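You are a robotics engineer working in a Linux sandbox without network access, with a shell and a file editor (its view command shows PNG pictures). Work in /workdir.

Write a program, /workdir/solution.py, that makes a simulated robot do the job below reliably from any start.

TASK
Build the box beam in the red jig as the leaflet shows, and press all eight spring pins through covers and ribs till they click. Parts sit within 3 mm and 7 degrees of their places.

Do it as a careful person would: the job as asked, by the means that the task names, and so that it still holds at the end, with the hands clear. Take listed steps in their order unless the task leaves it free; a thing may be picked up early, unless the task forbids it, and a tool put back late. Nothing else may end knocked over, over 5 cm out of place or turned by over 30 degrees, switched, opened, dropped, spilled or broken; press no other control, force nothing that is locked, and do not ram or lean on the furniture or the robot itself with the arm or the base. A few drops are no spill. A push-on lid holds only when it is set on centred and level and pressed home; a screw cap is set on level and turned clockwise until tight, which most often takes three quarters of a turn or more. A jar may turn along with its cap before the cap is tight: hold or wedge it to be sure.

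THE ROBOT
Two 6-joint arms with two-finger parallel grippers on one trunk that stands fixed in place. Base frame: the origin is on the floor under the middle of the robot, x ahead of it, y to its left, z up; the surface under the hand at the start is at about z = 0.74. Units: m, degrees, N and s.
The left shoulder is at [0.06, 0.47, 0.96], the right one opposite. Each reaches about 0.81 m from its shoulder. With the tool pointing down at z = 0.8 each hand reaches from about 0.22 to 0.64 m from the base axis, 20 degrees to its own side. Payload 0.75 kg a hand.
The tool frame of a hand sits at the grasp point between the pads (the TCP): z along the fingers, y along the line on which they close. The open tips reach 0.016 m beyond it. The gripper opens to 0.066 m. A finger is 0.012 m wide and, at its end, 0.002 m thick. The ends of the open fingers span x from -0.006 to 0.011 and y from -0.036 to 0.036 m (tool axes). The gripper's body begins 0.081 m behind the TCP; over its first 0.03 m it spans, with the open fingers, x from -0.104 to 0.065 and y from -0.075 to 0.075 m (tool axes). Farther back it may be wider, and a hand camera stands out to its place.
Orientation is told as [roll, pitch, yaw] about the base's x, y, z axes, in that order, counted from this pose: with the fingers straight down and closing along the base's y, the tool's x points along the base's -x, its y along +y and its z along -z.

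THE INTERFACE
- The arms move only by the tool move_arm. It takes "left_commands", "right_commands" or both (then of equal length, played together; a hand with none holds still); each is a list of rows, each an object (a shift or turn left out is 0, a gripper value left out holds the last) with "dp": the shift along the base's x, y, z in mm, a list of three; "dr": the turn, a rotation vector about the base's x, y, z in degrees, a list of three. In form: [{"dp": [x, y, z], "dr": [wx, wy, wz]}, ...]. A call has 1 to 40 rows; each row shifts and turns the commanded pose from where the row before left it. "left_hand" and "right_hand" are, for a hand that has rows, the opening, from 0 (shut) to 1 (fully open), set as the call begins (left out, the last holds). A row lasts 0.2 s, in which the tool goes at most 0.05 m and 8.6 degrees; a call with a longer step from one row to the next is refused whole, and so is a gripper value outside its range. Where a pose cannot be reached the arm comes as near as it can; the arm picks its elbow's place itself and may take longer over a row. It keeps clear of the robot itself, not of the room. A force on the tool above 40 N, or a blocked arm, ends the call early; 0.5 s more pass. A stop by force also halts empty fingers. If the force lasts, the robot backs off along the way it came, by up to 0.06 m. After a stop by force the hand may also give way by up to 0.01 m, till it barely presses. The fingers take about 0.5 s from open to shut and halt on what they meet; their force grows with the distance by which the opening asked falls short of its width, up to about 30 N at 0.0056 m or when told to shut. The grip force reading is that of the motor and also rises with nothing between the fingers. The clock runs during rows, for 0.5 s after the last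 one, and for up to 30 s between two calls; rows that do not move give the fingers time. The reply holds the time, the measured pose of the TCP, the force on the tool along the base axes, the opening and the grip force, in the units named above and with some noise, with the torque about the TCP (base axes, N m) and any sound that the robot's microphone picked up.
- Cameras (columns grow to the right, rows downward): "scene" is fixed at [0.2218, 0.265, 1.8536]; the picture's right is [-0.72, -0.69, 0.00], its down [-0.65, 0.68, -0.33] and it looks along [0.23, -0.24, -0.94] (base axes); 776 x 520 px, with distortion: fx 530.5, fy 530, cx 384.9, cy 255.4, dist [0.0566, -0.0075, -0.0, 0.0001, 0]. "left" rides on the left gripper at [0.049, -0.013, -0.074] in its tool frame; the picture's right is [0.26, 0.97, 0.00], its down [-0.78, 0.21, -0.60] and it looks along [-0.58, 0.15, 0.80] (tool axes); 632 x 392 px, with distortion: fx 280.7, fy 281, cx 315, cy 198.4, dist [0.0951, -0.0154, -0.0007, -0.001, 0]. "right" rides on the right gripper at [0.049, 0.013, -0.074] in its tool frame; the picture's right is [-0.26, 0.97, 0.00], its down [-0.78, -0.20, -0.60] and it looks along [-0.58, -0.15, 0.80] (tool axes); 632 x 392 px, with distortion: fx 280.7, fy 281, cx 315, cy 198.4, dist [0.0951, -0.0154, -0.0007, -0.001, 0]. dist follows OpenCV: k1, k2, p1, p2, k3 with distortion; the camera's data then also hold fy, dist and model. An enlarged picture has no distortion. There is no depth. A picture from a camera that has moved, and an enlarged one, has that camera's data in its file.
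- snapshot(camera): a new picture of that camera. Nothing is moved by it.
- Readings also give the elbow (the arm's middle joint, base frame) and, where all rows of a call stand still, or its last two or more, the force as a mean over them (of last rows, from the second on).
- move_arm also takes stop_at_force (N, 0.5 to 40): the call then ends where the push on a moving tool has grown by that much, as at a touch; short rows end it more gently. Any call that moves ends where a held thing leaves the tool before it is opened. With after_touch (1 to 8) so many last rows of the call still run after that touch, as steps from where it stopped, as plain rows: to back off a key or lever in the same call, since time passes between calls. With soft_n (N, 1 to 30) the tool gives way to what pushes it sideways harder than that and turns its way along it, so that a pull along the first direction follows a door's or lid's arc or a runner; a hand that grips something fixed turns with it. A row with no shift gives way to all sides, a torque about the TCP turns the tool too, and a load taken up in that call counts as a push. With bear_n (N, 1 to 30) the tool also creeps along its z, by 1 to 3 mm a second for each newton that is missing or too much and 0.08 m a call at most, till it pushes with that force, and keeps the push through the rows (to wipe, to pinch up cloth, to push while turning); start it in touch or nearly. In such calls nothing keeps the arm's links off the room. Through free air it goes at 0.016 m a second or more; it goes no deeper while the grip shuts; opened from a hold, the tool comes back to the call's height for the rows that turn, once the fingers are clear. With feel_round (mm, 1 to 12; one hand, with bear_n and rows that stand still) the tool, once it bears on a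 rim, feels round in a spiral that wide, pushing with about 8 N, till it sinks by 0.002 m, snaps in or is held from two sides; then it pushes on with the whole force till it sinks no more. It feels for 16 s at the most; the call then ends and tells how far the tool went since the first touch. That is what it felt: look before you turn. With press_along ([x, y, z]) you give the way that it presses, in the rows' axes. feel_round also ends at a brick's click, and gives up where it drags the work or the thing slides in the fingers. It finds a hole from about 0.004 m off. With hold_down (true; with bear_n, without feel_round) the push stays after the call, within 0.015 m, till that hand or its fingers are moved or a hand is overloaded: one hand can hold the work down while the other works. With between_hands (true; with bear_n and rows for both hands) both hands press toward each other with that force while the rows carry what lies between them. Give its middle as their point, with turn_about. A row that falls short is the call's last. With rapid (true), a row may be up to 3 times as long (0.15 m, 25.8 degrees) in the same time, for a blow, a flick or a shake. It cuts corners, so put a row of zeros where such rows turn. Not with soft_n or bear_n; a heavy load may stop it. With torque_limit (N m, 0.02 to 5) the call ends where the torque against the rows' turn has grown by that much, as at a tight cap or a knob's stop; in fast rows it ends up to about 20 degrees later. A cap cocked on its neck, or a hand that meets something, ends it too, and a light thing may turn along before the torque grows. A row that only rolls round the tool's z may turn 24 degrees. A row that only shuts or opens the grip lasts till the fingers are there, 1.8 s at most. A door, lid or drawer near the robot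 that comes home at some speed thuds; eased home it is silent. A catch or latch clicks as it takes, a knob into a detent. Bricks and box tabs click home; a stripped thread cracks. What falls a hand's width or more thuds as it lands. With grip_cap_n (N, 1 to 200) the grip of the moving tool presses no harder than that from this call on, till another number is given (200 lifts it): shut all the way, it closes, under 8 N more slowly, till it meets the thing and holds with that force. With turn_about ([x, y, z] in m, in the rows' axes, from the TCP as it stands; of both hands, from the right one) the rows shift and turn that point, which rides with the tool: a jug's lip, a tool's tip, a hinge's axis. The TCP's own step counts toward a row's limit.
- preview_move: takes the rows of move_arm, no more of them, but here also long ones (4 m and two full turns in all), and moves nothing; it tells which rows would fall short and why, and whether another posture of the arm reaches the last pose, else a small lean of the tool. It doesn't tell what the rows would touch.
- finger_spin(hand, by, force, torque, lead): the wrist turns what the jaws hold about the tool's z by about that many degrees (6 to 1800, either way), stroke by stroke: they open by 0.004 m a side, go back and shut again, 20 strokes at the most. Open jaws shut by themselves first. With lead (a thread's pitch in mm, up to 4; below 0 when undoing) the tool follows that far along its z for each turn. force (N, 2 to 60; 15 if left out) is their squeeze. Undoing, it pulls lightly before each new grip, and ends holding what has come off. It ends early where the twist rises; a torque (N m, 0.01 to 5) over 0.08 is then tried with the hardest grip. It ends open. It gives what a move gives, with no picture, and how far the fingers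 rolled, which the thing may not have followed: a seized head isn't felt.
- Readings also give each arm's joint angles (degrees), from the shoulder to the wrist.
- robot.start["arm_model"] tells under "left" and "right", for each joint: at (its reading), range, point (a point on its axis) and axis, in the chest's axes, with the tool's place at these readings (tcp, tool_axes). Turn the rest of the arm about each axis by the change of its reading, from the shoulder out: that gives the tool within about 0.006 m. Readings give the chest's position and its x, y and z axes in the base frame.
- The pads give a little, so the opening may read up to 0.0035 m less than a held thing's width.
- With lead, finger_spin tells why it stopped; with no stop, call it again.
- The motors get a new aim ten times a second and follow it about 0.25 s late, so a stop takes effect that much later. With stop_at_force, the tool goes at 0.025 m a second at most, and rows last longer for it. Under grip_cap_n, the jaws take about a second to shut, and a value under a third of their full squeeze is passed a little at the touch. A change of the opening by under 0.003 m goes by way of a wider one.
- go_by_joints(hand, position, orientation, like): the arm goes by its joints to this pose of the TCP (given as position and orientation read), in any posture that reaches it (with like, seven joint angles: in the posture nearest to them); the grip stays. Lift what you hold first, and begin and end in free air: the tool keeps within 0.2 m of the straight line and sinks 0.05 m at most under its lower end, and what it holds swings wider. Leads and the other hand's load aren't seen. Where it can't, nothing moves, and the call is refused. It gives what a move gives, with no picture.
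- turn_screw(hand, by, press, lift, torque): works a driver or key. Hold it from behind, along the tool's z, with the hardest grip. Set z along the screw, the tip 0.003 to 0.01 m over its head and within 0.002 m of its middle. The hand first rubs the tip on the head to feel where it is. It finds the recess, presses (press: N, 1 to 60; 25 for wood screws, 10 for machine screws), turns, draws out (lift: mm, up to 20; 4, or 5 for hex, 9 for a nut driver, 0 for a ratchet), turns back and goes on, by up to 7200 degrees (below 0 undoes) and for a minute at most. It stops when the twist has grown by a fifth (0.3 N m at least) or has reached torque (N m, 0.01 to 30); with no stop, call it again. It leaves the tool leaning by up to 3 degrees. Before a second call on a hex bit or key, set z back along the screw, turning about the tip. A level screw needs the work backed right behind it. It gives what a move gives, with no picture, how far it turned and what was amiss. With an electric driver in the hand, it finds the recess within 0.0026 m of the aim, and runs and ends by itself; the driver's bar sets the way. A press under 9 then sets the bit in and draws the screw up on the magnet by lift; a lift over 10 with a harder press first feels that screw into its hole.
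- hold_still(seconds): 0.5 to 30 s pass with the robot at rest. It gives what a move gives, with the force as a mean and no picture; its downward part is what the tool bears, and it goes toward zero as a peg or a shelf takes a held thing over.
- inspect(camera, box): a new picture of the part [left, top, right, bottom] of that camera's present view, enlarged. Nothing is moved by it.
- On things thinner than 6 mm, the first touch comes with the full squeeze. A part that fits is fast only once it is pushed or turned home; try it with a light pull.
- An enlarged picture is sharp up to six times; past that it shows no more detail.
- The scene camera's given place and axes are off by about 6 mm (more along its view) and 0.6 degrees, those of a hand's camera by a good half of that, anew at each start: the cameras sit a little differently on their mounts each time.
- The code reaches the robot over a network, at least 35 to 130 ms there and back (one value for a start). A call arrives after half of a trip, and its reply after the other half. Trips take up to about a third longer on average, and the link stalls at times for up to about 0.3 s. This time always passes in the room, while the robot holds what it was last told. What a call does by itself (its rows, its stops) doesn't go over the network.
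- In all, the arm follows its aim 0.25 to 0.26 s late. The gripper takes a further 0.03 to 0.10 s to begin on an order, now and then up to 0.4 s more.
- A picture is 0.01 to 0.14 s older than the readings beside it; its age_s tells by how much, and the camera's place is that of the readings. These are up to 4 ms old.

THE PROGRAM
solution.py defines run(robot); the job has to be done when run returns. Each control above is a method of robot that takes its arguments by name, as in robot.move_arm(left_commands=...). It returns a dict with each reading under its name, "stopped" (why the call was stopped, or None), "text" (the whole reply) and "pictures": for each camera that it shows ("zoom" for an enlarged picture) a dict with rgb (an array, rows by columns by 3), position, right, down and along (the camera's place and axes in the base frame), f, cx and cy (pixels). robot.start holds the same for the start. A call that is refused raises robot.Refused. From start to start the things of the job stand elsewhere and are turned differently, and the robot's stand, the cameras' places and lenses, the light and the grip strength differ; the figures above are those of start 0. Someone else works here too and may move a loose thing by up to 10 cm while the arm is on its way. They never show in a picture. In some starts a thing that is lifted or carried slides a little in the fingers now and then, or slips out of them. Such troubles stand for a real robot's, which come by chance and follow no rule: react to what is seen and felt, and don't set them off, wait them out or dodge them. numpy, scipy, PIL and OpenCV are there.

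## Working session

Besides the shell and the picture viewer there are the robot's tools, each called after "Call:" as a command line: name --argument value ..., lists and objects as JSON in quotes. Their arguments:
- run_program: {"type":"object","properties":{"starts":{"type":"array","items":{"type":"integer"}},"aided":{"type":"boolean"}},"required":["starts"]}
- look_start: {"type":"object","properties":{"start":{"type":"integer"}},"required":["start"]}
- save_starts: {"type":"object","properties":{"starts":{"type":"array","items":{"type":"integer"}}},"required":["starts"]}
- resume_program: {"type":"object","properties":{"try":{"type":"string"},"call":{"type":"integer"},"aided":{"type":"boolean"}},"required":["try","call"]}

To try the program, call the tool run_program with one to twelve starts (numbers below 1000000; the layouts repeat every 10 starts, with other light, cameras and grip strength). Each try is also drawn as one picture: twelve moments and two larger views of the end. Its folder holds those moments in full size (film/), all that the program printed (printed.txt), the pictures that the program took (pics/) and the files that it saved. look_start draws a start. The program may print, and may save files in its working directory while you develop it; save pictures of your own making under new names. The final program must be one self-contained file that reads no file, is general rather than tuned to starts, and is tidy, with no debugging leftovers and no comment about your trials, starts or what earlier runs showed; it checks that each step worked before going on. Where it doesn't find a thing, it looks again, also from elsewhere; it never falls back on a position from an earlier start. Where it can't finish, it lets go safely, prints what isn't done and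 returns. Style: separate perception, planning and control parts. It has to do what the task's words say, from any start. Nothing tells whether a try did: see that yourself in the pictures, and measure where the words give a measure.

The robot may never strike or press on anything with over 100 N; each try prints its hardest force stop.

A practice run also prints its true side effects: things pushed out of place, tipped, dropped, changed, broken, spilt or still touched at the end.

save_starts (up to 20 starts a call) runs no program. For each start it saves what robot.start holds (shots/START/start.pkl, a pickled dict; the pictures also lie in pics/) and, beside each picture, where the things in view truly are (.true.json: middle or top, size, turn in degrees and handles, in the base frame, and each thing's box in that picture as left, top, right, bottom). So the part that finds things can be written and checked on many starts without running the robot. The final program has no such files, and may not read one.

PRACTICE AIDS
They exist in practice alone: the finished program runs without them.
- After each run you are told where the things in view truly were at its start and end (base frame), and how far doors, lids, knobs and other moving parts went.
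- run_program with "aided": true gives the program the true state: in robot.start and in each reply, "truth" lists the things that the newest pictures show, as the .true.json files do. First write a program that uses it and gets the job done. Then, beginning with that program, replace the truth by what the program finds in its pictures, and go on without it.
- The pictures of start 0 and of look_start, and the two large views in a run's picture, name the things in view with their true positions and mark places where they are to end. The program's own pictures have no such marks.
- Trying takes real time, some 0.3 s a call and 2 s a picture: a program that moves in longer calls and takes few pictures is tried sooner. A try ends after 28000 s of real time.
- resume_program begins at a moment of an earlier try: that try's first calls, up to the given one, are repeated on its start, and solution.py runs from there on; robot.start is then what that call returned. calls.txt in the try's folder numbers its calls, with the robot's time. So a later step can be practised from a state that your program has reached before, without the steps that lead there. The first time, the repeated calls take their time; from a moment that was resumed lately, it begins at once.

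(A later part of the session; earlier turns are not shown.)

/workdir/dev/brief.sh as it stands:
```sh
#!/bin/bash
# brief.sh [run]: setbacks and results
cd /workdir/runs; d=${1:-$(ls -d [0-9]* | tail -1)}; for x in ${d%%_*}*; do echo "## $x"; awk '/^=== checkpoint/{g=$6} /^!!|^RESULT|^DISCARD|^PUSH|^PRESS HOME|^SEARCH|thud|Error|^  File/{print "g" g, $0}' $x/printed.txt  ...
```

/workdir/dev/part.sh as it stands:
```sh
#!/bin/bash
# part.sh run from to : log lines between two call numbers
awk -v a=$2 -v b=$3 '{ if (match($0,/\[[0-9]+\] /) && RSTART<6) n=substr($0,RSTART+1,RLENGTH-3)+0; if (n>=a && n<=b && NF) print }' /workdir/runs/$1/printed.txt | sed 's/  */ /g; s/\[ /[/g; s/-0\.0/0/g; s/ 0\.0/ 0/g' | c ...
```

```bash
cd /workdir; cat /tmp/r2.py; echo ------; cat /tmp/q.py; echo ------; cat dev/offline.py; echo -----; cat dev/vis.py; echo ----; cat dev/t3.py; echo; cat /tmp/draw.py; nproc; free -g
```

```text
import sys; sys.path.insert(0,'/workdir/dev')
from offline import *
def how(models,kind,at,room):
    best=None
    for s in takings(models,kind,at,room):
        i,c=s.easiest()
        if np.isfinite(c) and (best is None or c<best.cost): best=Move(c,s,i,None)
    return 'none' if best is None else '%.1f %s t%.0f tw%s o%s'%(best.cost,best.side[0],angle_between((at@best.approach)[:3,2],-Z),best.twist,best.opening)
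if __name__=='__main__':
  for k in range(10):
    b=quick(k); C=b.of(JIG)[0].at@pose((0,0,10)); models=[a.model for a in b.arms]
    fixed=[(t.kind.shape,t.at) for t in b.things if t.state=='fixed']+[(PLATFORM,np.eye(4))]
    beam=[(g.kind.shape,C@g.in_channel) for g in GOALS if g.kind in (CHANNEL,BAFFLE,COVER)]
    for th in b.things:
        if th.state!='loose' or th.kind in (CHANNEL,BAFFLE): continue
        t0=time.time(); later=taking_cost(models,th.kind,th.at,Room(fixed+beam),4)
        if later<4: continue
        print(k,th.kind.name,th.kind.middle(th.at).round(),'| later',how(models,th.kind,th.at,Room(fixed+beam)),'| now',how(models,th.kind,th.at,b.room(th)),'%.1fs'%(time.time()-t0),flush=True)
------
import sys; sys.path.insert(0,'/workdir/dev')
from offline import *
def desc(m,at,ap=True):
    t=at@(m.approach if ap else m.grasp.tool)
    return '%s t%.0f%s o%s w%.0f sk%s'%(m.side[0],angle_between(t[:3,2],-Z),'H' if t[2,0]>0 else 'L',m.opening,m.grasp.width,m.twist)
class FakeHands:
    def __init__(s,b): s.b=b
    def pick_up(s,th,m):
        print(' | %s(%.0f,%.0f) %.1f %s'%(th.kind.name[:3],*th.kind.middle(th.at)[:2],m.cost,desc(m,th.at)),end='')
        a=s.b.arms[m.side=='right']; a.load=th; th.state='held'; th.grasp=m.grasp; th.in_hand=inverse(m.grasp.tool)
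    def push(s,th,p): print(' | PUSH',th.kind.middle(th.at)[:2].round(),p.way.round(),end=''); th.at=p.outcome
    def set_down(s,a,d): th=a.load; a.load=None; th.at=d; th.state='loose'; print(' -> (%.0f,%.0f)'%tuple(th.kind.middle(d)[:2]),end='')
    def hand_over(s,a,m):
        th=a.load; a.load=None; s.b.other(a).load=th; th.grasp=m.taker.grasp; th.in_hand=inverse(th.grasp.tool); print(' -> hand',end='')
    def build_in(s,a,g,d):
        th=a.load; a.load=None; th.at=d; th.state='set'; t=d@inverse(th.in_hand); print(' -> goal t%.0f%s z%.0f'%(angle_between(t[:3,2],-Z),'H' if t[2,0]>0 else 'L',th.grasp.point[2]),end='')
    def discard(s,a): raise SystemExit('discard')
for k in map(int,sys.argv[1:]):
    b=quick(k); j=Job.__new__(Job); j.bench=b; j.hands=FakeHands(b); j.models=[a.model for a in b.arms]; j.at_hand=None
    b.things=[t for t in b.things if t.state!='lost']
    print('layout',k,'jig',j.channel()[:3,3])
    for g in GOALS:
        t0=time.time()
        for _ in range(12):
            try: j.advance()
            except Setback as e: print(' !!',e,end=''); break
            if g not in j.open_goals(): break
        print(' %.0fs'%(time.time()-t0))
        if g in j.open_goals(): break
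------
from vis import *
def bench(k,run='016'):
    o=pickle.load(open(f'/workdir/runs/{run}_start{k}/log.pkl','rb'))
    class R: start=o['start']
    b=Bench(R)
    for a,e,f in zip(b.arms,o['errors'],o['fingers']): a.model.errors=e; a.model.fingers=f
    rgb,f,m,cam,seen=o['top']; top=View(dict(rgb=rgb,f=f,cx=m[0],cy=m[1]),cam); top.seen=seen
    b.first_survey(top,o['jig'])
    return b,top,o
KINDS={k.name:k for k in (JIG,LEAFLET,RACK,PIN_STAND,CHANNEL,RIB,BAFFLE,COVER,PIN)}
def quick(k,run='016'):
    o=pickle.load(open(f'/workdir/runs/{run}_start{k}/log.pkl','rb'))
    class R: start=o['start']
    b=Bench(R)
    for a,e,f in zip(b.arms,o['errors'],o['fingers']): a.model.errors=e; a.model.fingers=f
    T,b.table_edge=pickle.load(open(f'/workdir/dev/things{k}.pkl','rb'))
    b.things=[Thing(KINDS[n],at,s) for n,at,s in T]
    return b
-----
import sys,pickle,time,glob
sys.path[:0]=['/workdir/dev']
exec(''.join(open(p).read() for p in sorted(glob.glob('/workdir/src/*.py'))))
from mont import montage
np.set_printoptions(precision=2,suppress=True,linewidth=170)
def overlay(view,items,scale=1,img=None):
    im=cv2.resize(view.rgb[:,:,::-1],None,fx=scale,fy=scale,interpolation=cv2.INTER_CUBIC).copy() if img is None else img
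    for shape,at,*rest in items:
        t=Trace(view,shape,at,rest[0] if rest else (),count=2000)
        if not len(t.points): continue
        px,n,_=t.linearise(at); off,st=t.match(px,n,1.5)
        for p,o,s in zip(px,off,st):
            c=(0,255,0) if s>0.3 and abs(o)<1.3 else (0,0,255)
            q=((p+0.5)*scale-0.5).round().astype(int); im[q[1],q[0]]=c
            if scale>1: im[q[1]:q[1]+2,q[0]:q[0]+2]=c
    return im
def load(run,zoom=True):
    L=pickle.load(open(f'/workdir/runs/{run}/log.pkl','rb'))
    return [l for l in L if l[0]=='pic' and (not zoom or 'dist' not in l[3])]
----
KEEP[0]=True
def attempt(job,f,*a):
    try: return f(*a)
    except Setback:
        try: job.recover()
        except Setback: pass
def settle(job,th,done,n=6):
    for _ in range(n):
        arm=next((a for a in job.bench.arms if a.load),None)
        if done(): return print('SETTLED',th.kind.name)
        if arm: attempt(job,job.deliver,arm)
        elif th.state=='lost': attempt(job,job.bench.survey)
        else: attempt(job,job.take,[th])
    print('UNSETTLED' if not done() else 'SETTLED',th.kind.name)
def drop(job,th,place,rot,h):
    b=job.bench
    best=min((Move(s.easiest()[1],s,s.easiest()[0],None) for s in takings(job.models,th.kind,th.at,b.room(th)) if np.isfinite(s.easiest()[1])),key=Move.rank)
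    attempt(job,job.hands.pick_up,th,best)
    arm=next((a for a in b.arms if a.load),None)
    if not arm: return
    spots=dropping_tool(arm.model,COVER,b.room(),b.table_edge)
    tool=pose(np.r_[spots[:2,3]+[15,0],740+h],about_z(place)@POINTING_DOWN@turn(rot))
    arm.travel(tool,b.room()); arm.grip(50); th.at=arm.tool@th.in_hand; th.state='lost'; arm.load=None
    print('DROPPED',th.kind.name,tool[:3,3]); attempt(job,b.survey); print('   now',th.state,th.at[2,:3])
def forced(job,th,twist):
    b=job.bench; best=None
    for m in job.models:
        s=Reach(m,PIN,GRASPS[PIN],[th.at],b.room(th),SPARES,twists=[(twist[0],twist[1]),(twist[0],-twist[1])]); i,c=s.easiest()
        if np.isfinite(c) and (best is None or c<best.cost): best=Move(c,s,i,None)
    if best is None: return print('no forced grasp')
    attempt(job,job.hands.pick_up,th,best)
    arm=next((a for a in b.arms if a.load),None)
    if arm: print('HELD',f1(gap(inverse(th.grasp.tool),th.in_hand))); settle(job,th,lambda:th.state=='loose',3)
def run(robot):
    SPY[0]=spy=Spy(robot); t0=time.time()
    try:
        job=Job(spy); b=job.bench; b.take_stock(); print(' '.join('%s%s%s'%(t.kind.name[:3],t.kind.middle(t.at).round().astype(int),'LOST' if t.state=='lost' else '') for t in b.things)); checkpoint(job,0)
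        QUIET[0]=False; k=int(os.getcwd().split('start')[-1])%10
        easy=lambda th: th.state=='loose' and taking_cost(job.models,th.kind,th.at,b.room(th),3)<3
        pins=b.of(PIN,'loose'); good=[p for p in pins if easy(p)]
        for th in pins:
            if th not in good and taking_cost(job.models,th.kind,th.at,b.room(th),6)>6: print('### hard pin'); settle(job,th,lambda:easy(th))
        for th,tw in zip(good,[(0,36),(12,26)]): print('### forced',tw); forced(job,th,tw)
        checkpoint(job,0)
        th=min(b.of(RIB,'loose'),key=lambda t:t.at[0,3]); print('### rib')
        drop(job,th,90*(k%4>1),[(45,0,0),(-45,0,0)][k//2%2],75); checkpoint(job,0); settle(job,th,lambda:th.state=='loose' and th.at[2,2]>0.99)
        th=b.of(BAFFLE,'loose')[0]; print('### baffle')
        drop(job,th,30*k,(15,0,0),100); checkpoint(job,0); settle(job,th,lambda:th.state=='held' and th.grasp.fine)
        print('RESULT calls',spy.n,'real %.0f'%(time.time()-t0))
    except Exception: traceback.print_exc(file=sys.stdout)
    finally: print('\n'*3000)

import sys; sys.path.insert(0,'/workdir/dev')
from offline import *
def draw(b,s=0.8):
    im=np.full((int(620*s),int(1100*s),3),255,np.uint8)
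    def px(p): return np.c_[(550-p[:,1])*s,(880-p[:,0])*s].astype(np.int32)
    col={'pin':(0,120,255),'rib':(0,190,190),'cover':(255,100,0),'jig':(0,0,200)}
    for t in b.things:
        if not t.lies(): continue
        for so in t.kind.shape.solids: cv2.polylines(im,[cv2.convexHull(px(carry(t.at,so)))],True,col.get(t.kind.name,(90,90,90)),1,cv2.LINE_AA)
    return im
if __name__=='__main__':
    ims=[]
    for k in map(int,sys.argv[1:]):
        im=draw(quick(k)); cv2.putText(im,str(k),(5,25),0,1,(0,0,0),2); ims.append(im)
    cv2.imwrite('/tmp/lay.png',np.vstack([np.hstack(ims[i:i+2]) for i in range(0,len(ims),2)]))
2
               total        used        free      shared  buff/cache   available
Mem:               3           0           3           0           0           3
Swap:              0           0           0
```

```bash
cd /workdir; dev/brief.sh 038
```

```text
## 038_start22
g0) PUSH pin [583. -354. 747.] by right t0L way [2. -16. 0.]
g0) PUSH pin [586. -352. 746.] by right t0H way [2. -16. 0.]
g0) PUSH pin [584. -362. 746.] by right t0H way [-6. 15. 0.]
g0) PUSH pin [586. -360. 746.] by right t0H way [7. -25. 0.]
g0) PUSH pin [588. -383. 746.] by right t0L way [-19. -56. 0.]
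g9) !! [408] the right arm's move ended early: stopped in row 9 (right hand): the held thing left the tool
g9) PUSH pin [588. -383. 746.] by right t0H way [-2. -59. 0.]
g9) !! [453] the cover doesn't get past the near wall, 8 mm short
g9) !! [469] the cover doesn't get past the near wall, 8 mm short
g11) !! [527] the pin is not where it was
g14) !! [655] the fingers shut to 18 mm on the pin
g17) PUSH pin [588. -383. 746.] by right t12L way [26. 29. 0.]
g18) RESULT 18 calls 854 real 1767
## 038_start23
g SEARCH ['cover']
g7) !! [318] the baffle has slid in the fingers
g7) !! [320] the baffle is not seen in the fingers
g7) DISCARD baffle
g7) SEARCH ['baffle', 'cover']
g7) !! [378] no baffle is to be seen
g7) SEARCH ['baffle', 'cover']
g7) !! [425] no baffle is to be seen
g7) SEARCH ['baffle', 'cover']
g7) !! [472] no baffle is to be seen
g7) SEARCH ['baffle', 'cover']
g7) !! [519] no baffle is to be seen
g7) SEARCH ['baffle', 'cover']
g7) !! [565] no baffle is to be seen
g7) SEARCH ['baffle', 'cover']
g7) !! [612] no baffle is to be seen
g7) SEARCH ['baffle', 'cover']
g7) !! [659] no baffle is to be seen
g7) RESULT 7 calls 660 real 1339
## 038_start27
g16) !! [755] the right arm's move ended early: stopped in row 1 (right hand): the force on the tool passed its limit at 40 N 
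g16) !! [776] the right arm's move ended early: stopped in row 1 (right hand): the force on the tool passed its limit at 40 N 
g16) PUSH pin [782. -429. 746.] by right t55L way [-33. -21. 0.]
g16) PUSH pin [784. -429. 746.] by right t55L way [-33. -21. 0.]
g16) !! [798] the fingers don't get down beside the pin, 3 mm short
g17) PUSH pin [782. -429. 746.] by right t43H way [-26. -3. 0.]
g17) PUSH pin [785. -430. 746.] by right t43H way [-26. -4. 0.]
g17) !! [847] the right arm's move ended early: out of reach
g17) PUSH pin [782. -429. 746.] by right t43H way [-23. -12. 0.]
g17) PUSH pin [785. -430. 746.] by right t49L way [-23. -12. 0.]
g17) !! [869] the right arm's move ended early: out of reach
g17) PUSH pin [782. -429. 746.] by right t43H way [-26. -3. 0.]
g17) PUSH pin [785. -430. 746.] by right t43H way [-39. -4. 0.]
g17) !! [891] the right arm's move ended early: out of reach
g17) PUSH pin [782. -429. 746.] by right t55L way [-32. -49. 0.]
g17) PUSH pin [784. -429. 746.] by right t43L way [-20. -34. 0.]
g17) !! [914] the fingers don't get down beside the pin, 4 mm short
g17) PUSH pin [782. -429. 746.] by right t43H way [-16. -20. 0.]
g17) PUSH pin [785. -429. 746.] by right t49L way [-2. 39. 0.]
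g17) !! [960] the fingers shut to 3 mm on the pin
g17) PUSH pin [803. -403. 746.] by right t55L way [14. 8. 0.]
g17) PUSH pin [805. -403. 746.] by right t55L way [-5. 15. 0.]
g17) PUSH pin [803. -398. 746.] by right t55L way [15. 7. 0.]
g17) PUSH pin [804. -398. 746.] by right t55L way [-4. 16. 0.]
g17) PUSH pin [804. -392. 746.] by right t49H way [-4. -15. 0.]
g17) PUSH pin [807. -392. 746.] by right t55L way [5. -15. 0.]
g17) PUSH pin [806. -393. 746.] by right t49L way [1. 16. 0.]
g17) PUSH pin [807. -393. 746.] by right t55L way [12. -10. 0.]
g17) PUSH pin [811. -389. 746.] by right t55L way [10. -13. 0.]
g17) PUSH pin [813. -389. 746.] by right t49H way [10. -13. 0.]
g17) PUSH pin [811. -389. 746.] by right t55L way [10. -13. 0.]
g17) !! [1095] no hand gets at the pin
g17) PUSH pin [811. -389. 746.] by right t55L way [10. -13. 0.]
g17) !! [1111] no hand gets at the pin
g17) PUSH pin [811. -389. 746.] by right t55L way [10. -13. 0.]
g17) PUSH pin [812. -389. 746.] by right t49H way [10. -13. 0.]
g17) PUSH pin [811. -389. 746.] by right t55L way [10. -13. 0.]
g17) PUSH pin [813. -389. 746.] by right t49H way [10. -13. 0.]
g17) PUSH pin [811. -389. 746.] by right t55L way [10. -13. 0.]
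g17) !! [1175] no hand gets at the pin
g17) RESULT 17 calls 1177 real 2144
## 038_start29
g4) !! [195] the fingers shut to 2 mm on the rib
g4) !! [217] the rib is not seen in the fingers
g4) !! [218] the left arm's move ended early: stopped in row 1 (left hand): the held thing left the tool
g4) PUSH rib [707. 125. 749.] by left t43L way [-56. -18. 0.]
g4) PUSH rib [707. 127. 748.] by left t37L way [-13. -10. 0.]
g4) PUSH rib [706. 119. 749.] by left t37L way [-53. -26. 0.]
g4) PUSH rib [706. 120. 748.] by left t43L way [-53. -26. 0.]
g4) PUSH rib [702. 112. 749.] by left t37L way [-31. -24. 0.]
g4) PUSH rib [702. 114. 748.] by left t37L way [-31. -24. 0.]
g4) !! [285] the fingers don't get down beside the rib, 10 mm short
g4) PUSH rib [704. 111. 749.] by left t37L way [-21. -33. 0.]
g4) PUSH rib [704. 113. 748.] by left t37L way [-21. -33. 0.]
g4) PUSH rib [697. 91. 749.] by left t43L way [14. -7. 0.]
g4) PUSH rib [696. 93. 748.] by left t49L way [-7. -14. 0.]
g4) PUSH rib [685. 80. 749.] by left t37L way [-4. -26. 0.]
g4) !! [347] the rib is not where it was
g4) SEARCH ['rib']
g4) PUSH rib [692. 83. 749.] by left t43H way [-13. -23. 0.]
g4) PUSH rib [691. 82. 748.] by left t43H way [-13. -23. 0.]
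g4) SEARCH ['rib']
g4) !! [390] no hand gets at the rib
g4) SEARCH ['rib']
g4) !! [406] no hand gets at the rib
g4) SEARCH ['rib']
g4) !! [422] no hand gets at the rib
g4) RESULT 4 calls 424 real 1146
```

```bash
cd /workdir; python3 /tmp/draw.py 0 1 2 3 4 5 6 7 8 9; python3 /tmp/r2.py
```

```text
0 pin [ 639. -222.  746.] | later none | now none 1.8s
0 pin [636.  48. 747.] | later none | now 13.1 l t37 tw[-12  36] o30 0.3s
1 cover [627. -81. 749.] | later 5.6 r t42 tw[-36   0] o66.0 | now 4.5 r t42 tw[-36   0] o53 0.1s
1 pin [ 526. -186.  746.] | later 12.5 r t36 tw[ 12 -36] o32 | now 12.5 r t36 tw[ 12 -36] o32 5.1s
2 pin [ 689. -267.  746.] | later 4.3 r t28 tw[  0 -26] o32 | now 4.3 r t36 tw[ 24 -14] o30 0.1s
2 pin [ 583. -354.  746.] | later none | now none 4.1s
2 pin [603. -71. 747.] | later none | now 4.1 r t37 tw[-24 -14] o30 0.9s
4 pin [ 510. -411.  747.] | later 13.9 r t47 tw[  0 -36] o21 | now 13.9 r t47 tw[  0 -36] o21 6.8s
5 pin [629.  81. 746.] | later 9.4 l t28 tw[-24  26] o30 | now 6.4 l t42 tw[-24  26] o30 0.3s
5 pin [630. -65. 747.] | later 5.3 r t43 tw[  0 -26] o32 | now 5.3 r t43 tw[  0 -26] o32 0.1s
5 pin [ 675. -134.  747.] | later 4.2 r t45 tw[-24   0] o30 | now 4.2 r t45 tw[-24   0] o30 0.1s
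6 pin [623.  50. 746.] | later none | now 10.3 l t44 tw[  0 -36] o24 0.7s
7 pin [ 789. -427.  746.] | later 9.8 r t50 tw[48  0] o38 | now 9.8 r t50 tw[48  0] o38 0.1s
7 pin [ 715. -304.  746.] | later 5.1 r t26 tw[ 0 26] o32 | now 5.1 r t26 tw[ 0 26] o32 0.0s
8 pin [643. -52. 747.] | later none | now 7.9 r t46 tw[ 24 -14] o30 0.4s
8 pin [ 645. -298.  746.] | later 5.5 r t22 tw[0 0] o19 | now 5.5 r t22 tw[0 0] o19 1.0s
9 rib [709. 130. 759.] | later 4.9 l t52 tw[30  0] o44 | now 4.9 l t52 tw[30  0] o44 0.0s
9 pin [646. -64. 746.] | later none | now 5.0 r t37 tw[  0 -14] o32 0.4s
9 pin [493. -46. 747.] | later 6.8 r t36 tw[ 0 36] o32 | now none 5.2s
```

View /tmp/lay.png

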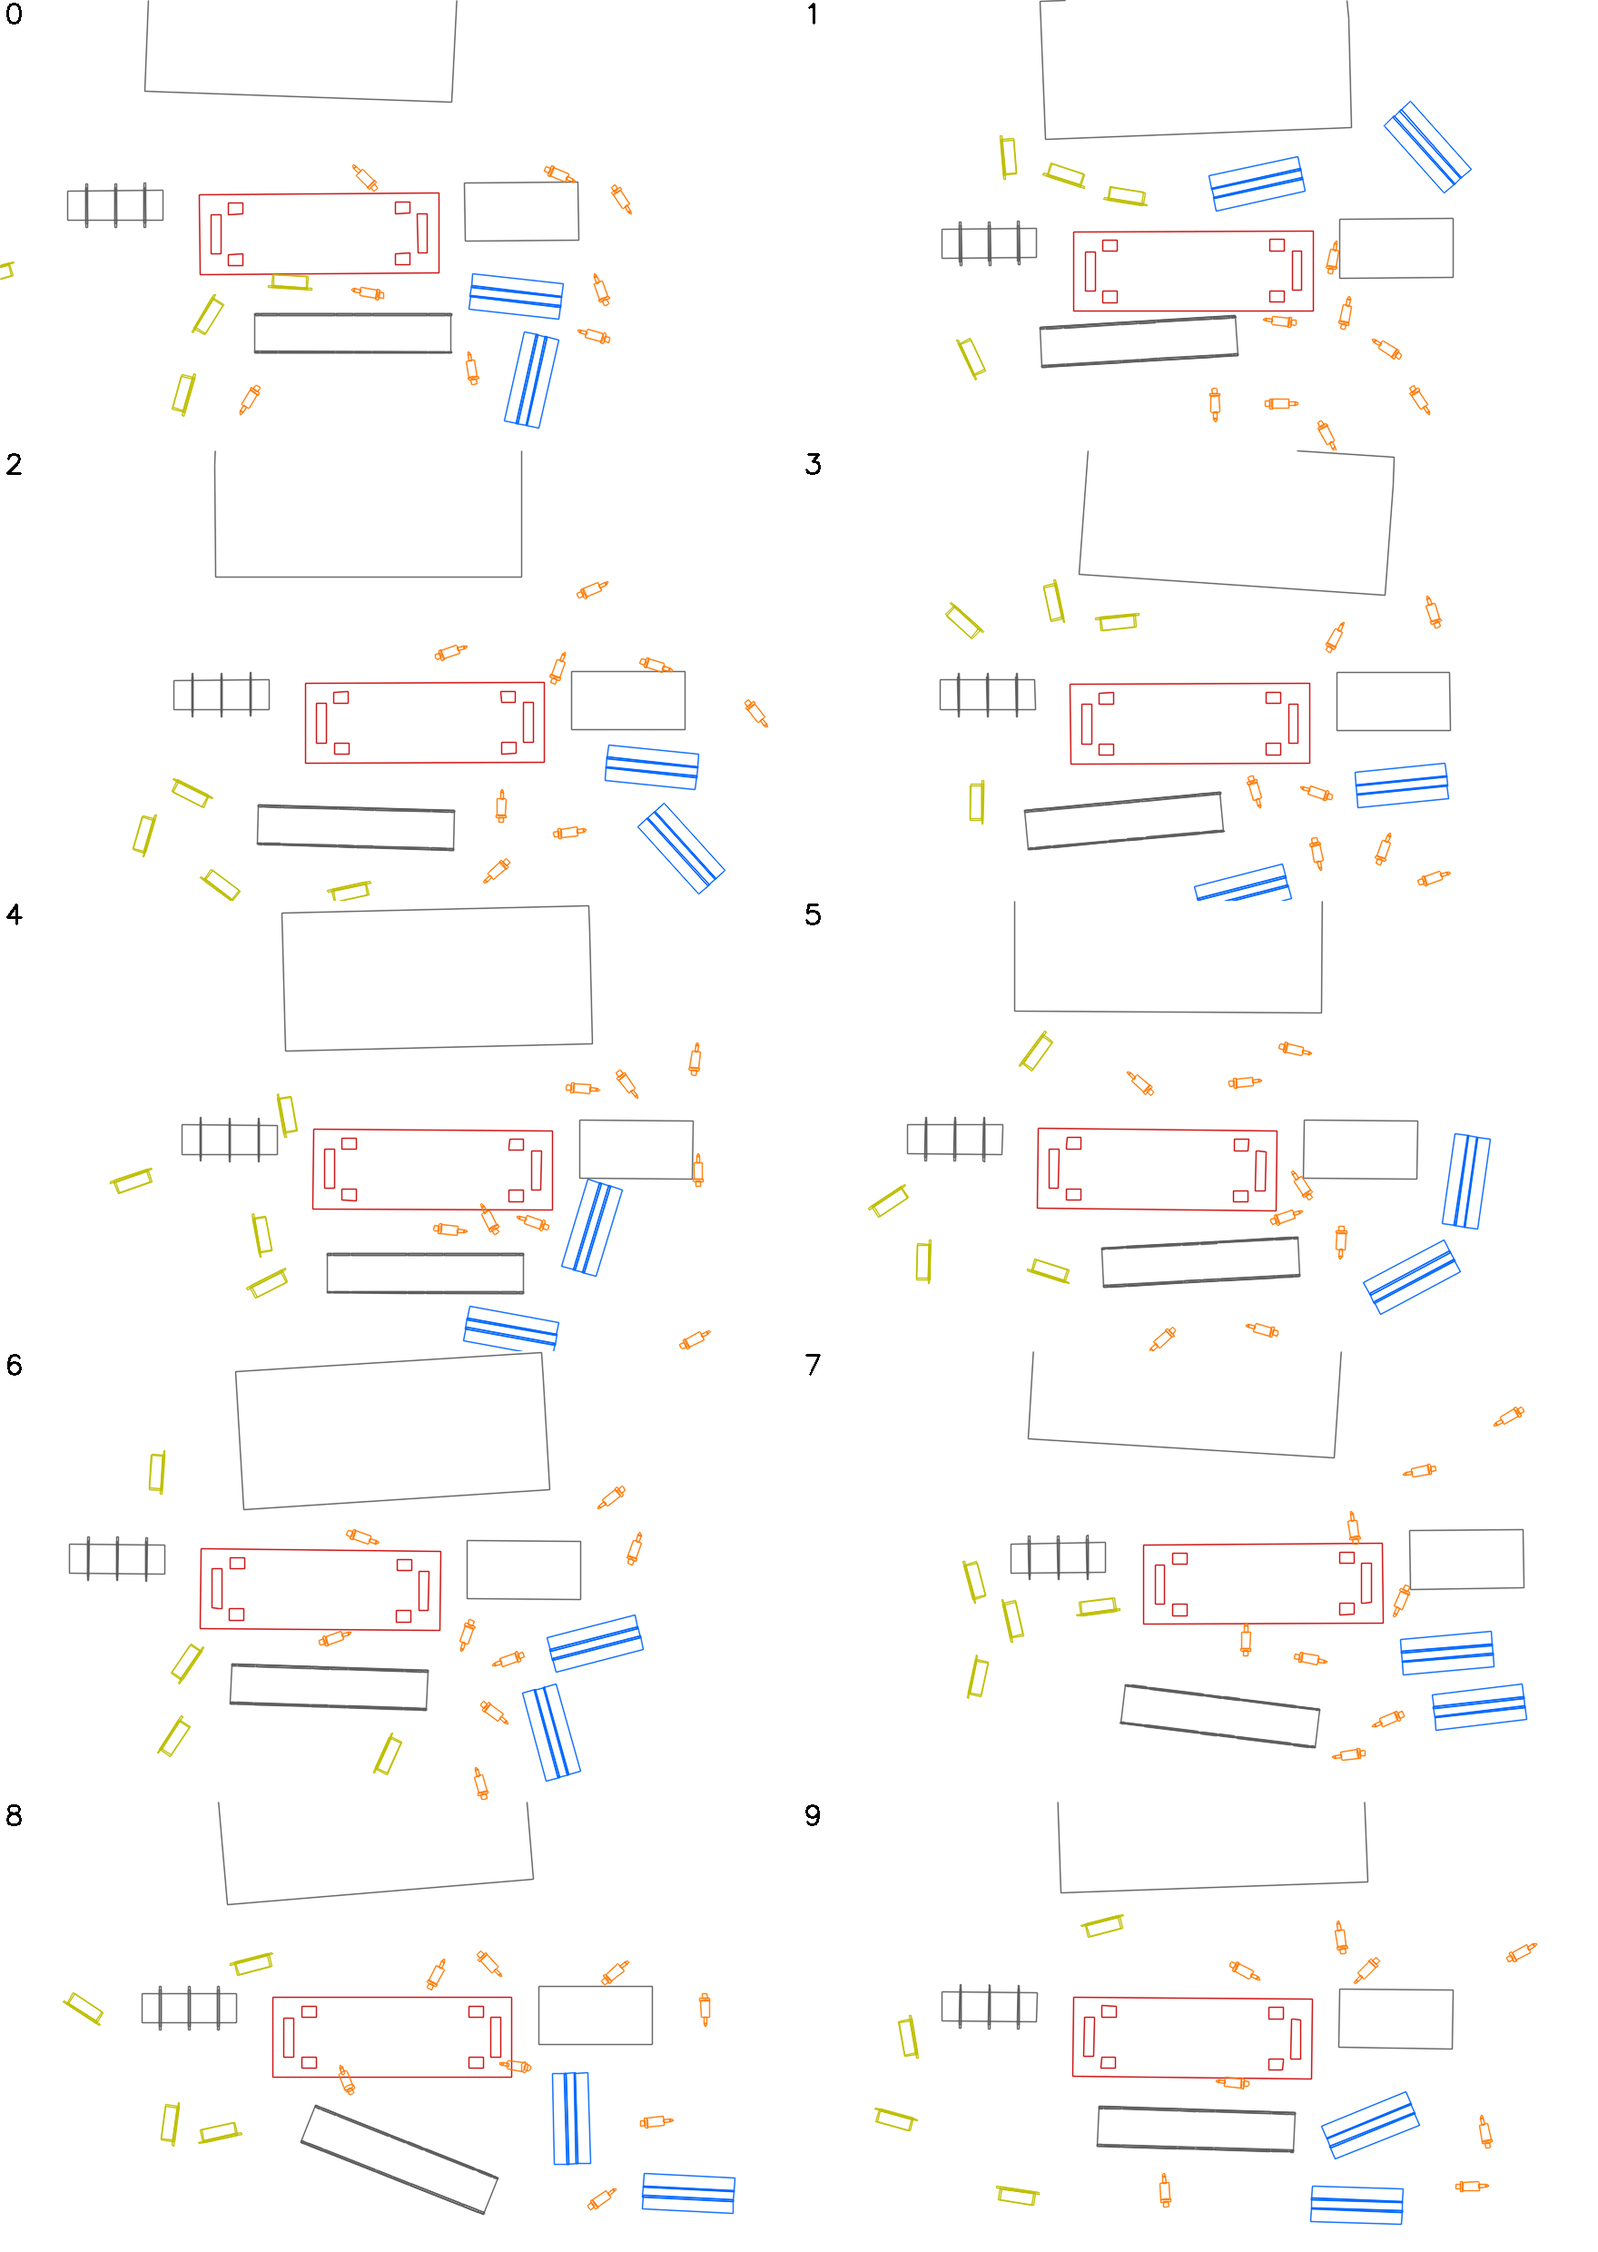

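```bash
cd /workdir; dev/part.sh 038_start27 745 780 | grep -v 'seen_pl'; echo; dev/part.sh 038_start29 183 222 | grep -v 'seen_pl'
```

```text
 [745] press 11 at [565.3 -123.9 826.3] F [0.1 -0.2 10.0] w 12.9
 [746] move_arm: heard: snap
 [746] press 14 at [564.9 -124.5 822.4] F [1.9 2.5 14.3] w 12.9
 [747] press 0 at [564.8 -124.1 822.4] F [0.2 0.8 -2.3] w 12.9
 [748] grip 16 -> 15.7 force 0.1
 [749] glide [0.2 -1.3 0 -0.3 -0.2 0]
=== checkpoint call 749 (goal 16) t=1561 cpu=115
PICK pin [710. -306. 746.] by right t26L o32 w12 sk[0 26] cost 4.9 final False
 [751] recognise 0.51/0.45 n110 d [1.2 -0.2 -0.1 0.1 0 1.3]
 [751] recognise 0.33/0.17 n109 d [1.5 -0.7 0.1 -0.4 -0.1 -0.7]
 [752] glide [1.0 0 1.1 -0.2 -0.1 -0.1]
 [753] step h10 [1.4 0.2 11.0] rot 0.9
 [754] step h0 [1.8 0.3 6.0] rot 1.2
 [755] move_arm: stopped in row 1 (right hand): the force on the tool passed its limit at 40 N (the readings are from after the stop); the commanded pose is now the measu
!! [755] the right arm's move ended early: stopped in row 1 (right hand): the force on the tool passed its limit at 40 N (the readings are from after the stop)
the right arm's move ended early: stopped in row 1 (right hand): the force on the tool passed its limit at 40 N (the readings are from after the stop); the commanded pose
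 [756] glide [5.3 2.4 13.7 0.7 -1.3 -0.2]
SURVEY pin[782 -429 746] pin[711 -306 746]
PICK pin [711. -306. 746.] by right t28H o32 w12 sk[0 26] cost 4.8 final False
 [772] recognise 0.50/0.41 n97 d [0 0 0.1 0 0 2.3]
 [772] recognise 0.37/0.23 n94 d [2.5 0.3 0.1 -0.3 -0.1 2.0]
 [773] glide [1.9 -0.9 1.7 -0.1 -0.5 -0.1]
 [774] step h10 [1.1 -0.2 9.0] rot 0.9
 [775] step h0 [0.9 -0.4 5.6] rot 1.3
 [776] move_arm: stopped in row 1 (right hand): the force on the tool passed its limit at 40 N (the readings are from after the stop); the commanded pose is now the measu
!! [776] the right arm's move ended early: stopped in row 1 (right hand): the force on the tool passed its limit at 40 N (the readings are from after the stop)
the right arm's move ended early: stopped in row 1 (right hand): the force on the tool passed its limit at 40 N (the readings are from after the stop); the commanded pose
 [777] glide [7.5 0.3 18.5 0.3 -1.9 -0.3]
SURVEY pin[782 -429 746] pin[711 -306 746]
PUSH pin [782. -429. 746.] by right t55L way [-33. -21. 0.]

 [185] look_at [554. -24. 771.] from [-72. -107. 127.]
 [185] set #0 0.54/0.50 0.55/0.50 d [0.2 -0.5 0.1 -0.4 0.1 -0.2] TRUE[-1.6 -1.8 0.1]
=== checkpoint call 185 (goal 4) t=479 cpu=54
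PICK rib [708. 131. 759.] by left t47L o36 w18 sk[30 0] cost 4.6 final False
 [190] recognise 0.48/0.39 n278 d [0.2 1.3 -0.6 0 0 0.4] TRUE[0 -1.6 -0.6]
 [190] recognise 0.26/0.15 n237 d [-0.2 1.6 -0.5 0 -0.2 0.4] TRUE[-0.4 -1.2 -0.5]
 [191] glide [-1.4 -0.4 -0.7 0.1 0.1 -0.5]
 [192] step h4 [0.7 1.4 4.2] rot 0.6
 [193] step h0 [1.6 1.4 0.9] rot 0.4
 [194] grip 0 -> 1.6 force 22.8
 [195] grip 36 -> 35.6 force 0
!! [195] the fingers shut to 2 mm on the rib
the fingers shut to 2 mm on the rib
 [196] glide [0.0 1.3 -2.0 0.5 0.1 0.3]
SURVEY baf[596 248 779] baf[597 288 779] baf[597 328 779] rib[705 121 749] cov[435 -237 748] cov[325 -218 748] pin[694 -195 747] pin[674 -446 747] pin[351 -376 746] pin[4
PICK rib [705. 121. 749.] by left t42L o56 w38 sk[15 0] cost 10.5 final False
 [211] recognise 0.60/0.52 n268 d [0.3 1.4 -0.8 0 0.1 -0.3] TRUE[0.2 -1.4 -0.8]
 [211] recognise 0.18/0.07 n273 d [-0.3 3.7 -0.1 -0.1 0.1 -0.1] TRUE[-26.7 -26.6 -0.1]
 [212] glide [1.4 1.3 0.5 -0.3 -0.2 0.4]
 [213] step h4 [1.1 1.4 5.7] rot 0.8
 [214] step h0 [-0.6 0.4 0] rot 0.6
 [215] grip 0 -> 37.7 force 23.3
 [216] glide [-0.3 0.8 -1.9 0.3 0.4 0.2]
 [217] hold #2 0.13/0.05 0.23/0.06 0.37/0.29 d [1.0 -0.5 -32.4 -1.8 -5.1 0.9] TRUE[2.3 -2.0 0.6]
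!! [217] the rib is not seen in the fingers
the rib is not seen in the fingers
 [218] move_arm: stopped in row 1 (left hand): the held thing left the tool; the commanded pose is now the measured one
!! [218] the left arm's move ended early: stopped in row 1 (left hand): the held thing left the tool; the commanded pose is now the measured one
the left arm's move ended early: stopped in row 1 (left hand): the held thing left the tool; the commanded pose is now the measured one
 [219] glide [6.0 -2.8 17.5 -0.9 -1.4 0.1]
SURVEY baf[596 248 779] baf[597 288 779] baf[597 328 779] rib[707 125 749] cov[435 -237 748] cov[325 -218 748] pin[694 -195 747] pin[674 -446 746] pin[351 -376 746] pin[4
PUSH rib [707. 125. 749.] by left t43L way [-56. -18. 0.]
```

```bash
cd /workdir; cat /tmp/mv.py; python3 /tmp/mv.py 038_start27 752 756; python3 /tmp/mv.py 038_start27 773 777; grep -h -A12 'PICK pin.*sk\[ *-\?[0-9]* *-\?[23]6\]' runs/03[678]*/printed.txt | grep 'PICK\|step h0\|grip\|!!\|hold' | sed 's/  */ /g' | cut -c1-130
```

```text
import sys,pickle,numpy as np
np.set_printoptions(precision=1,suppress=True,linewidth=170)
f=open('/workdir/runs/%s/moves.pkl'%sys.argv[1],'rb'); a,b=int(sys.argv[2]),int(sys.argv[3])
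while True:
    try: m=pickle.load(f)
    except EOFError: break
    if a<=m['n']<=b: print(m['n'],m['side'][0],m['who'],'cmd',m['commands'][-1][:3,3],'F',m['F'],'lag',m['aim']-m['q'],'q',m['q'])
752 r sweep cmd [ 712.2 -322.3  783.3] F [-15.1  -4.1   4.4] lag [-0.1 -0.5 -0.5  0.  -0.6 -0.1] q [ 13.7  62.8  44.6  -3.6  48.3 100.4]
753 r nudge cmd [ 708.8 -323.3  770.5] F [2.  0.1 4.3] lag [-0.2 -0.6  0.4  0.1 -0.7 -0.2] q [ 13.7  63.   46.   -3.7  46.  100.7]
754 r nudge cmd [ 707.3 -323.9  757.7] F [ 3.2  0.9 14.2] lag [-0.2 -0.1  0.8  0.  -1.2  0.1] q [ 13.7  63.4  46.3  -3.8  44.9 100.6]
755 r grip cmd [ 707.3 -323.9  757.7] F [-9.2 -2.9  2.3] lag [0. 0. 0. 0. 0. 0.] q [ 13.7  63.2  46.8  -4.   44.2 100.1]
756 r sweep cmd [ 714.3 -319.2  836.8] F [ 2.8  0.1 -6.4] lag [-0.  -1.9  0.5 -0.1 -0.1 -0.4] q [13.7 58.3 45.5 -3.2 49.1 99.5]
773 r sweep cmd [ 711.7 -321.1  784.2] F [-8.6 -0.9  4.6] lag [ 0.1 -0.3 -0.7  0.2 -0.1 -0.1] q [ 8.5 63.1 44.7 18.8 48.8 81.3]
774 r nudge cmd [ 707.9 -320.9  771.8] F [ 2.8 -0.3  3.7] lag [ 0.1 -0.6  0.3  0.4 -0.4 -0.3] q [ 8.6 63.5 46.  19.3 46.8 80.5]
775 r nudge cmd [ 706.2 -320.9  759.7] F [-3.8 -1.2 14.1] lag [ 0.2  0.2  0.3  0.3 -0.8 -0.5] q [ 8.6 63.5 46.8 19.9 45.7 80. ]
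776 r grip cmd [ 706.2 -320.9  759.7] F [-13.4  -2.    1.5] lag [0. 0. 0. 0. 0. 0.] q [ 8.6 63.4 46.9 20.  45.7 79.7]
777 r sweep cmd [ 713.  -322.4  838.4] F [26.8  3.3 -4.5] lag [ 0.  -1.5  0.5 -0.   0.2 -0.2] q [ 8.5 58.1 45.7 18.5 50.1 82. ]
PICK pin [ 644. -243. 746.] by right t43H o38 w12 sk[-24 26] cost 8.7 final False
 [123] step h0 [2.4 -0.2 6.1] rot 0.4
 [124] grip 0 -> 10.5 force 33.4
 [126] hold #1 0.49/0.39 0.57/0.50 d [1.3 -0.5 -0.3 0.8 -0.7 1.2]
 [128] hold #1 0.48/0.32 0.63/0.58 d [0.9 -0.1 0.2 0.3 -0.1 2.3]
PICK pin [ 418. -269. 746.] by right t41H o32 w12 sk[ 0 -36] cost 4.2 final False
 [139] step h0 [1.1 -0.4 6.5] rot 0.3
 [140] grip 0 -> 10.3 force 33.3
 [142] hold #0 0.59/0.57 0.59/0.57 d [-0.0 -0.1 0.0 -0.0 0.0 -0.0] TRUE[4.4 -0.4 -2.4]
 [145] hold #0 0.50/0.44 0.52/0.45 0.50/0.46 d [0.1 -0.2 0.0 -0.0 -0.0 -0.1] TRUE[3.3 0.1 -0.6]
PICK pin [330. 208. 746.] by left t28H o30 w12 sk[12 26] cost 3.9 final False
 [158] step h0 [-0.5 0.0 5.6] rot 0.7
 [159] grip 0 -> 10.7 force 33.5
 [161] hold #0 0.51/0.50 0.54/0.52 d [-0.0 0.1 -0.1 0.0 0.0 -0.1] TRUE[2.6 0.1 -0.4]
 [163] hold #0 0.40/0.31 0.43/0.34 0.45/0.36 d [0.1 -0.2 -0.2 0.0 -0.0 0.1] TRUE[3.4 -0.5 -0.9]
PICK pin [ 589. -354. 746.] by right t47L o21 w14 sk[ 0 26] cost 9.4 final False
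 [65] step h0 [0.0 0.0 -0.1] rot 0.5
PICK pin [ 391. -140. 746.] by right t45H o32 w12 sk[ 0 -36] cost 4.2 final False
 [109] step h0 [-0.0 -0.4 9.0] rot 1.0
 [110] grip 0 -> 10.7 force 33.0
 [112] hold #1 0.49/0.41 0.59/0.55 d [-1.4 -0.9 1.9 -0.2 -1.6 -0.1] TRUE[2.1 4.7 -1.1]
 [114] hold #0 0.60/0.56 0.62/0.60 d [-0.1 -0.1 0.1 -0.0 -0.1 -0.0] TRUE[2.5 3.5 -1.5]
PICK pin [ 355. -235. 746.] by right t38H o30 w12 sk[12 26] cost 3.9 final False
 [124] step h0 [-0.1 0.1 5.3] rot 0.4
 [125] grip 0 -> 10.6 force 33.6
 [127] hold #1 0.40/0.29 0.53/0.51 d [0.3 1.8 -0.2 1.5 0.4 1.6] TRUE[2.7 3.3 -0.9]
 [129] hold #0 0.50/0.46 0.54/0.51 d [0.0 0.1 0.0 -0.1 -0.1 0.1] TRUE[4.0 2.9 -0.1]
PICK pin [624. 51. 746.] by left t45L o21 w14 sk[ 0 -36] cost 8.7 final False
 [48] step h0 [1.8 -1.1 6.2] rot 0.6
 [49] grip 0 -> 0.0 force 26.1
 [50] grip 26 -> 25.6 force 0.1
!! [50] the fingers shut to 0 mm on the pin
PICK pin [644. 33. 746.] by left t49L o30 w12 sk[-24 -36] cost 12.0 final False
PICK pin [645. 33. 746.] by left t49L o32 w14 sk[-24 -36] cost 12.5 final False
 [69] step h0 [-0.3 0.9 -1.2] rot 0.7
PICK pin [ 608. -321. 747.] by right t36H o32 w12 sk[ 0 -36] cost 4.3 final False
 [137] step h0 [2.5 0.3 8.1] rot 1.0
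 [138] grip 0 -> 10.9 force 32.6
 [140] hold #0 0.39/0.35 0.46/0.44 0.48/0.44 d [0.2 0.2 -0.0 -0.0 -0.2 -0.0]
 [143] hold #0 0.34/0.29 0.41/0.37 0.42/0.38 d [0.1 -0.2 -0.1 -0.1 -0.0 0.1]
PICK pin [ 676. -288. 746.] by right t26H o30 w12 sk[12 26] cost 4.2 final False
 [154] step h0 [2.3 1.4 5.4] rot 0.3
 [155] grip 0 -> 12.5 force 33.2
 [157] hold #1 0.38/0.35 0.48/0.44 0.49/0.44 d [-0.5 1.2 -1.4 1.1 1.4 0.8] TRUE[-6.4 -2.8 -0.9]
 [160] hold #0 0.34/0.32 0.37/0.33 0.37/0.33 d [0.1 -0.0 -0.0 -0.1 -0.0 0.1] TRUE[-4.0 -0.1 -0.1]
PICK pin [ 785. -429. 746.] by right t47L o30 w12 sk[24 26] cost 10.3 final False
 [48] step h0 [2.1 -0.8 7.0] rot 0.8
 [49] grip 0 -> 0.0 force 21.0
 [50] grip 30 -> 29.3 force 0.1
!! [50] the fingers shut to 0 mm on the pin
PICK pin [ 633. -213. 747.] by right t36L o32 w12 sk[ 0 -36] cost 5.5 final False
 [76] step h0 [1.3 0.7 4.6] rot 0.3
 [77] grip 0 -> 10.7 force 27.3
 [79] hold #1 0.40/0.29 0.51/0.46 0.51/0.47 d [0.4 0.8 -1.8 0.3 2.9 1.9] TRUE[6.7 1.1 -1.4]
 [81] hold #0 0.53/0.51 0.53/0.51 d [0.0 -0.0 -0.1 -0.0 -0.0 -0.0] TRUE[4.6 2.0 -0.7]
PICK pin [ 456. -154. 746.] by right t38H o30 w12 sk[12 26] cost 3.9 final False
 [92] step h0 [0.3 -0.0 6.2] rot 0.8
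 [93] grip 0 -> 11.1 force 27.5
 [95] hold #1 0.45/0.43 0.58/0.57 d [1.0 -1.1 3.2 -4.8 -0.3 1.7]
 [98] hold #0 0.48/0.40 0.51/0.43 0.51/0.42 d [-0.0 0.1 -0.1 0.0 -0.0 -0.1]
PICK pin [603. -71. 746.] by right t38H o32 w12 sk[ 0 -26] cost 6.8 final False
 [54] step h0 [1.5 0.4 7.0] rot 1.0
 [55] grip 0 -> 11.7 force 4.5
 [56] grip 0 -> 11.7 force 4.1
 [57] grip 0 -> 10.7 force 32.4
 [59] hold #1 0.41/0.30 0.60/0.57 d [-3.3 0.4 4.3 -4.1 -1.2 -3.3] TRUE[1.3 6.6 -1.9]
 [62] hold #0 0.45/0.34 0.49/0.38 0.50/0.38 d [0.0 0.0 0.1 0.1 -0.0 -0.1] TRUE[2.4 3.1 -2.1]
PICK pin [ 688. -268. 747.] by right t26H o32 w12 sk[ 0 -26] cost 4.3 final False
 [754] step h0 [4.1 1.4 6.9] rot 0.8
 [755] grip 0 -> 11.1 force 5.0
 [756] grip 0 -> 11.1 force 5.2
 [757] grip 0 -> 10.4 force 32.4
 [759] hold #0 0.46/0.43 0.48/0.47 0.48/0.48 d [-0.0 0.2 -0.1 -0.1 -0.1 0.2] TRUE[4.2 7.8 -1.1]
 [762] hold #0 0.45/0.39 0.46/0.40 0.47/0.41 d [-0.0 0.1 -0.0 0.0 0.0 -0.0] TRUE[-3.0 3.2 -2.2]
PICK pin [ 710. -306. 746.] by right t26L o32 w12 sk[ 0 26] cost 4.9 final False
 [754] step h0 [1.8 0.3 6.0] rot 1.2
!! [755] the right arm's move ended early: stopped in row 1 (right hand): the force on the tool passed its limit at 40 N (the read
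PICK pin [ 711. -306. 746.] by right t28H o32 w12 sk[ 0 26] cost 4.8 final False
 [775] step h0 [0.9 -0.4 5.6] rot 1.3
!! [776] the right arm's move ended early: stopped in row 1 (right hand): the force on the tool passed its limit at 40 N (the read
```

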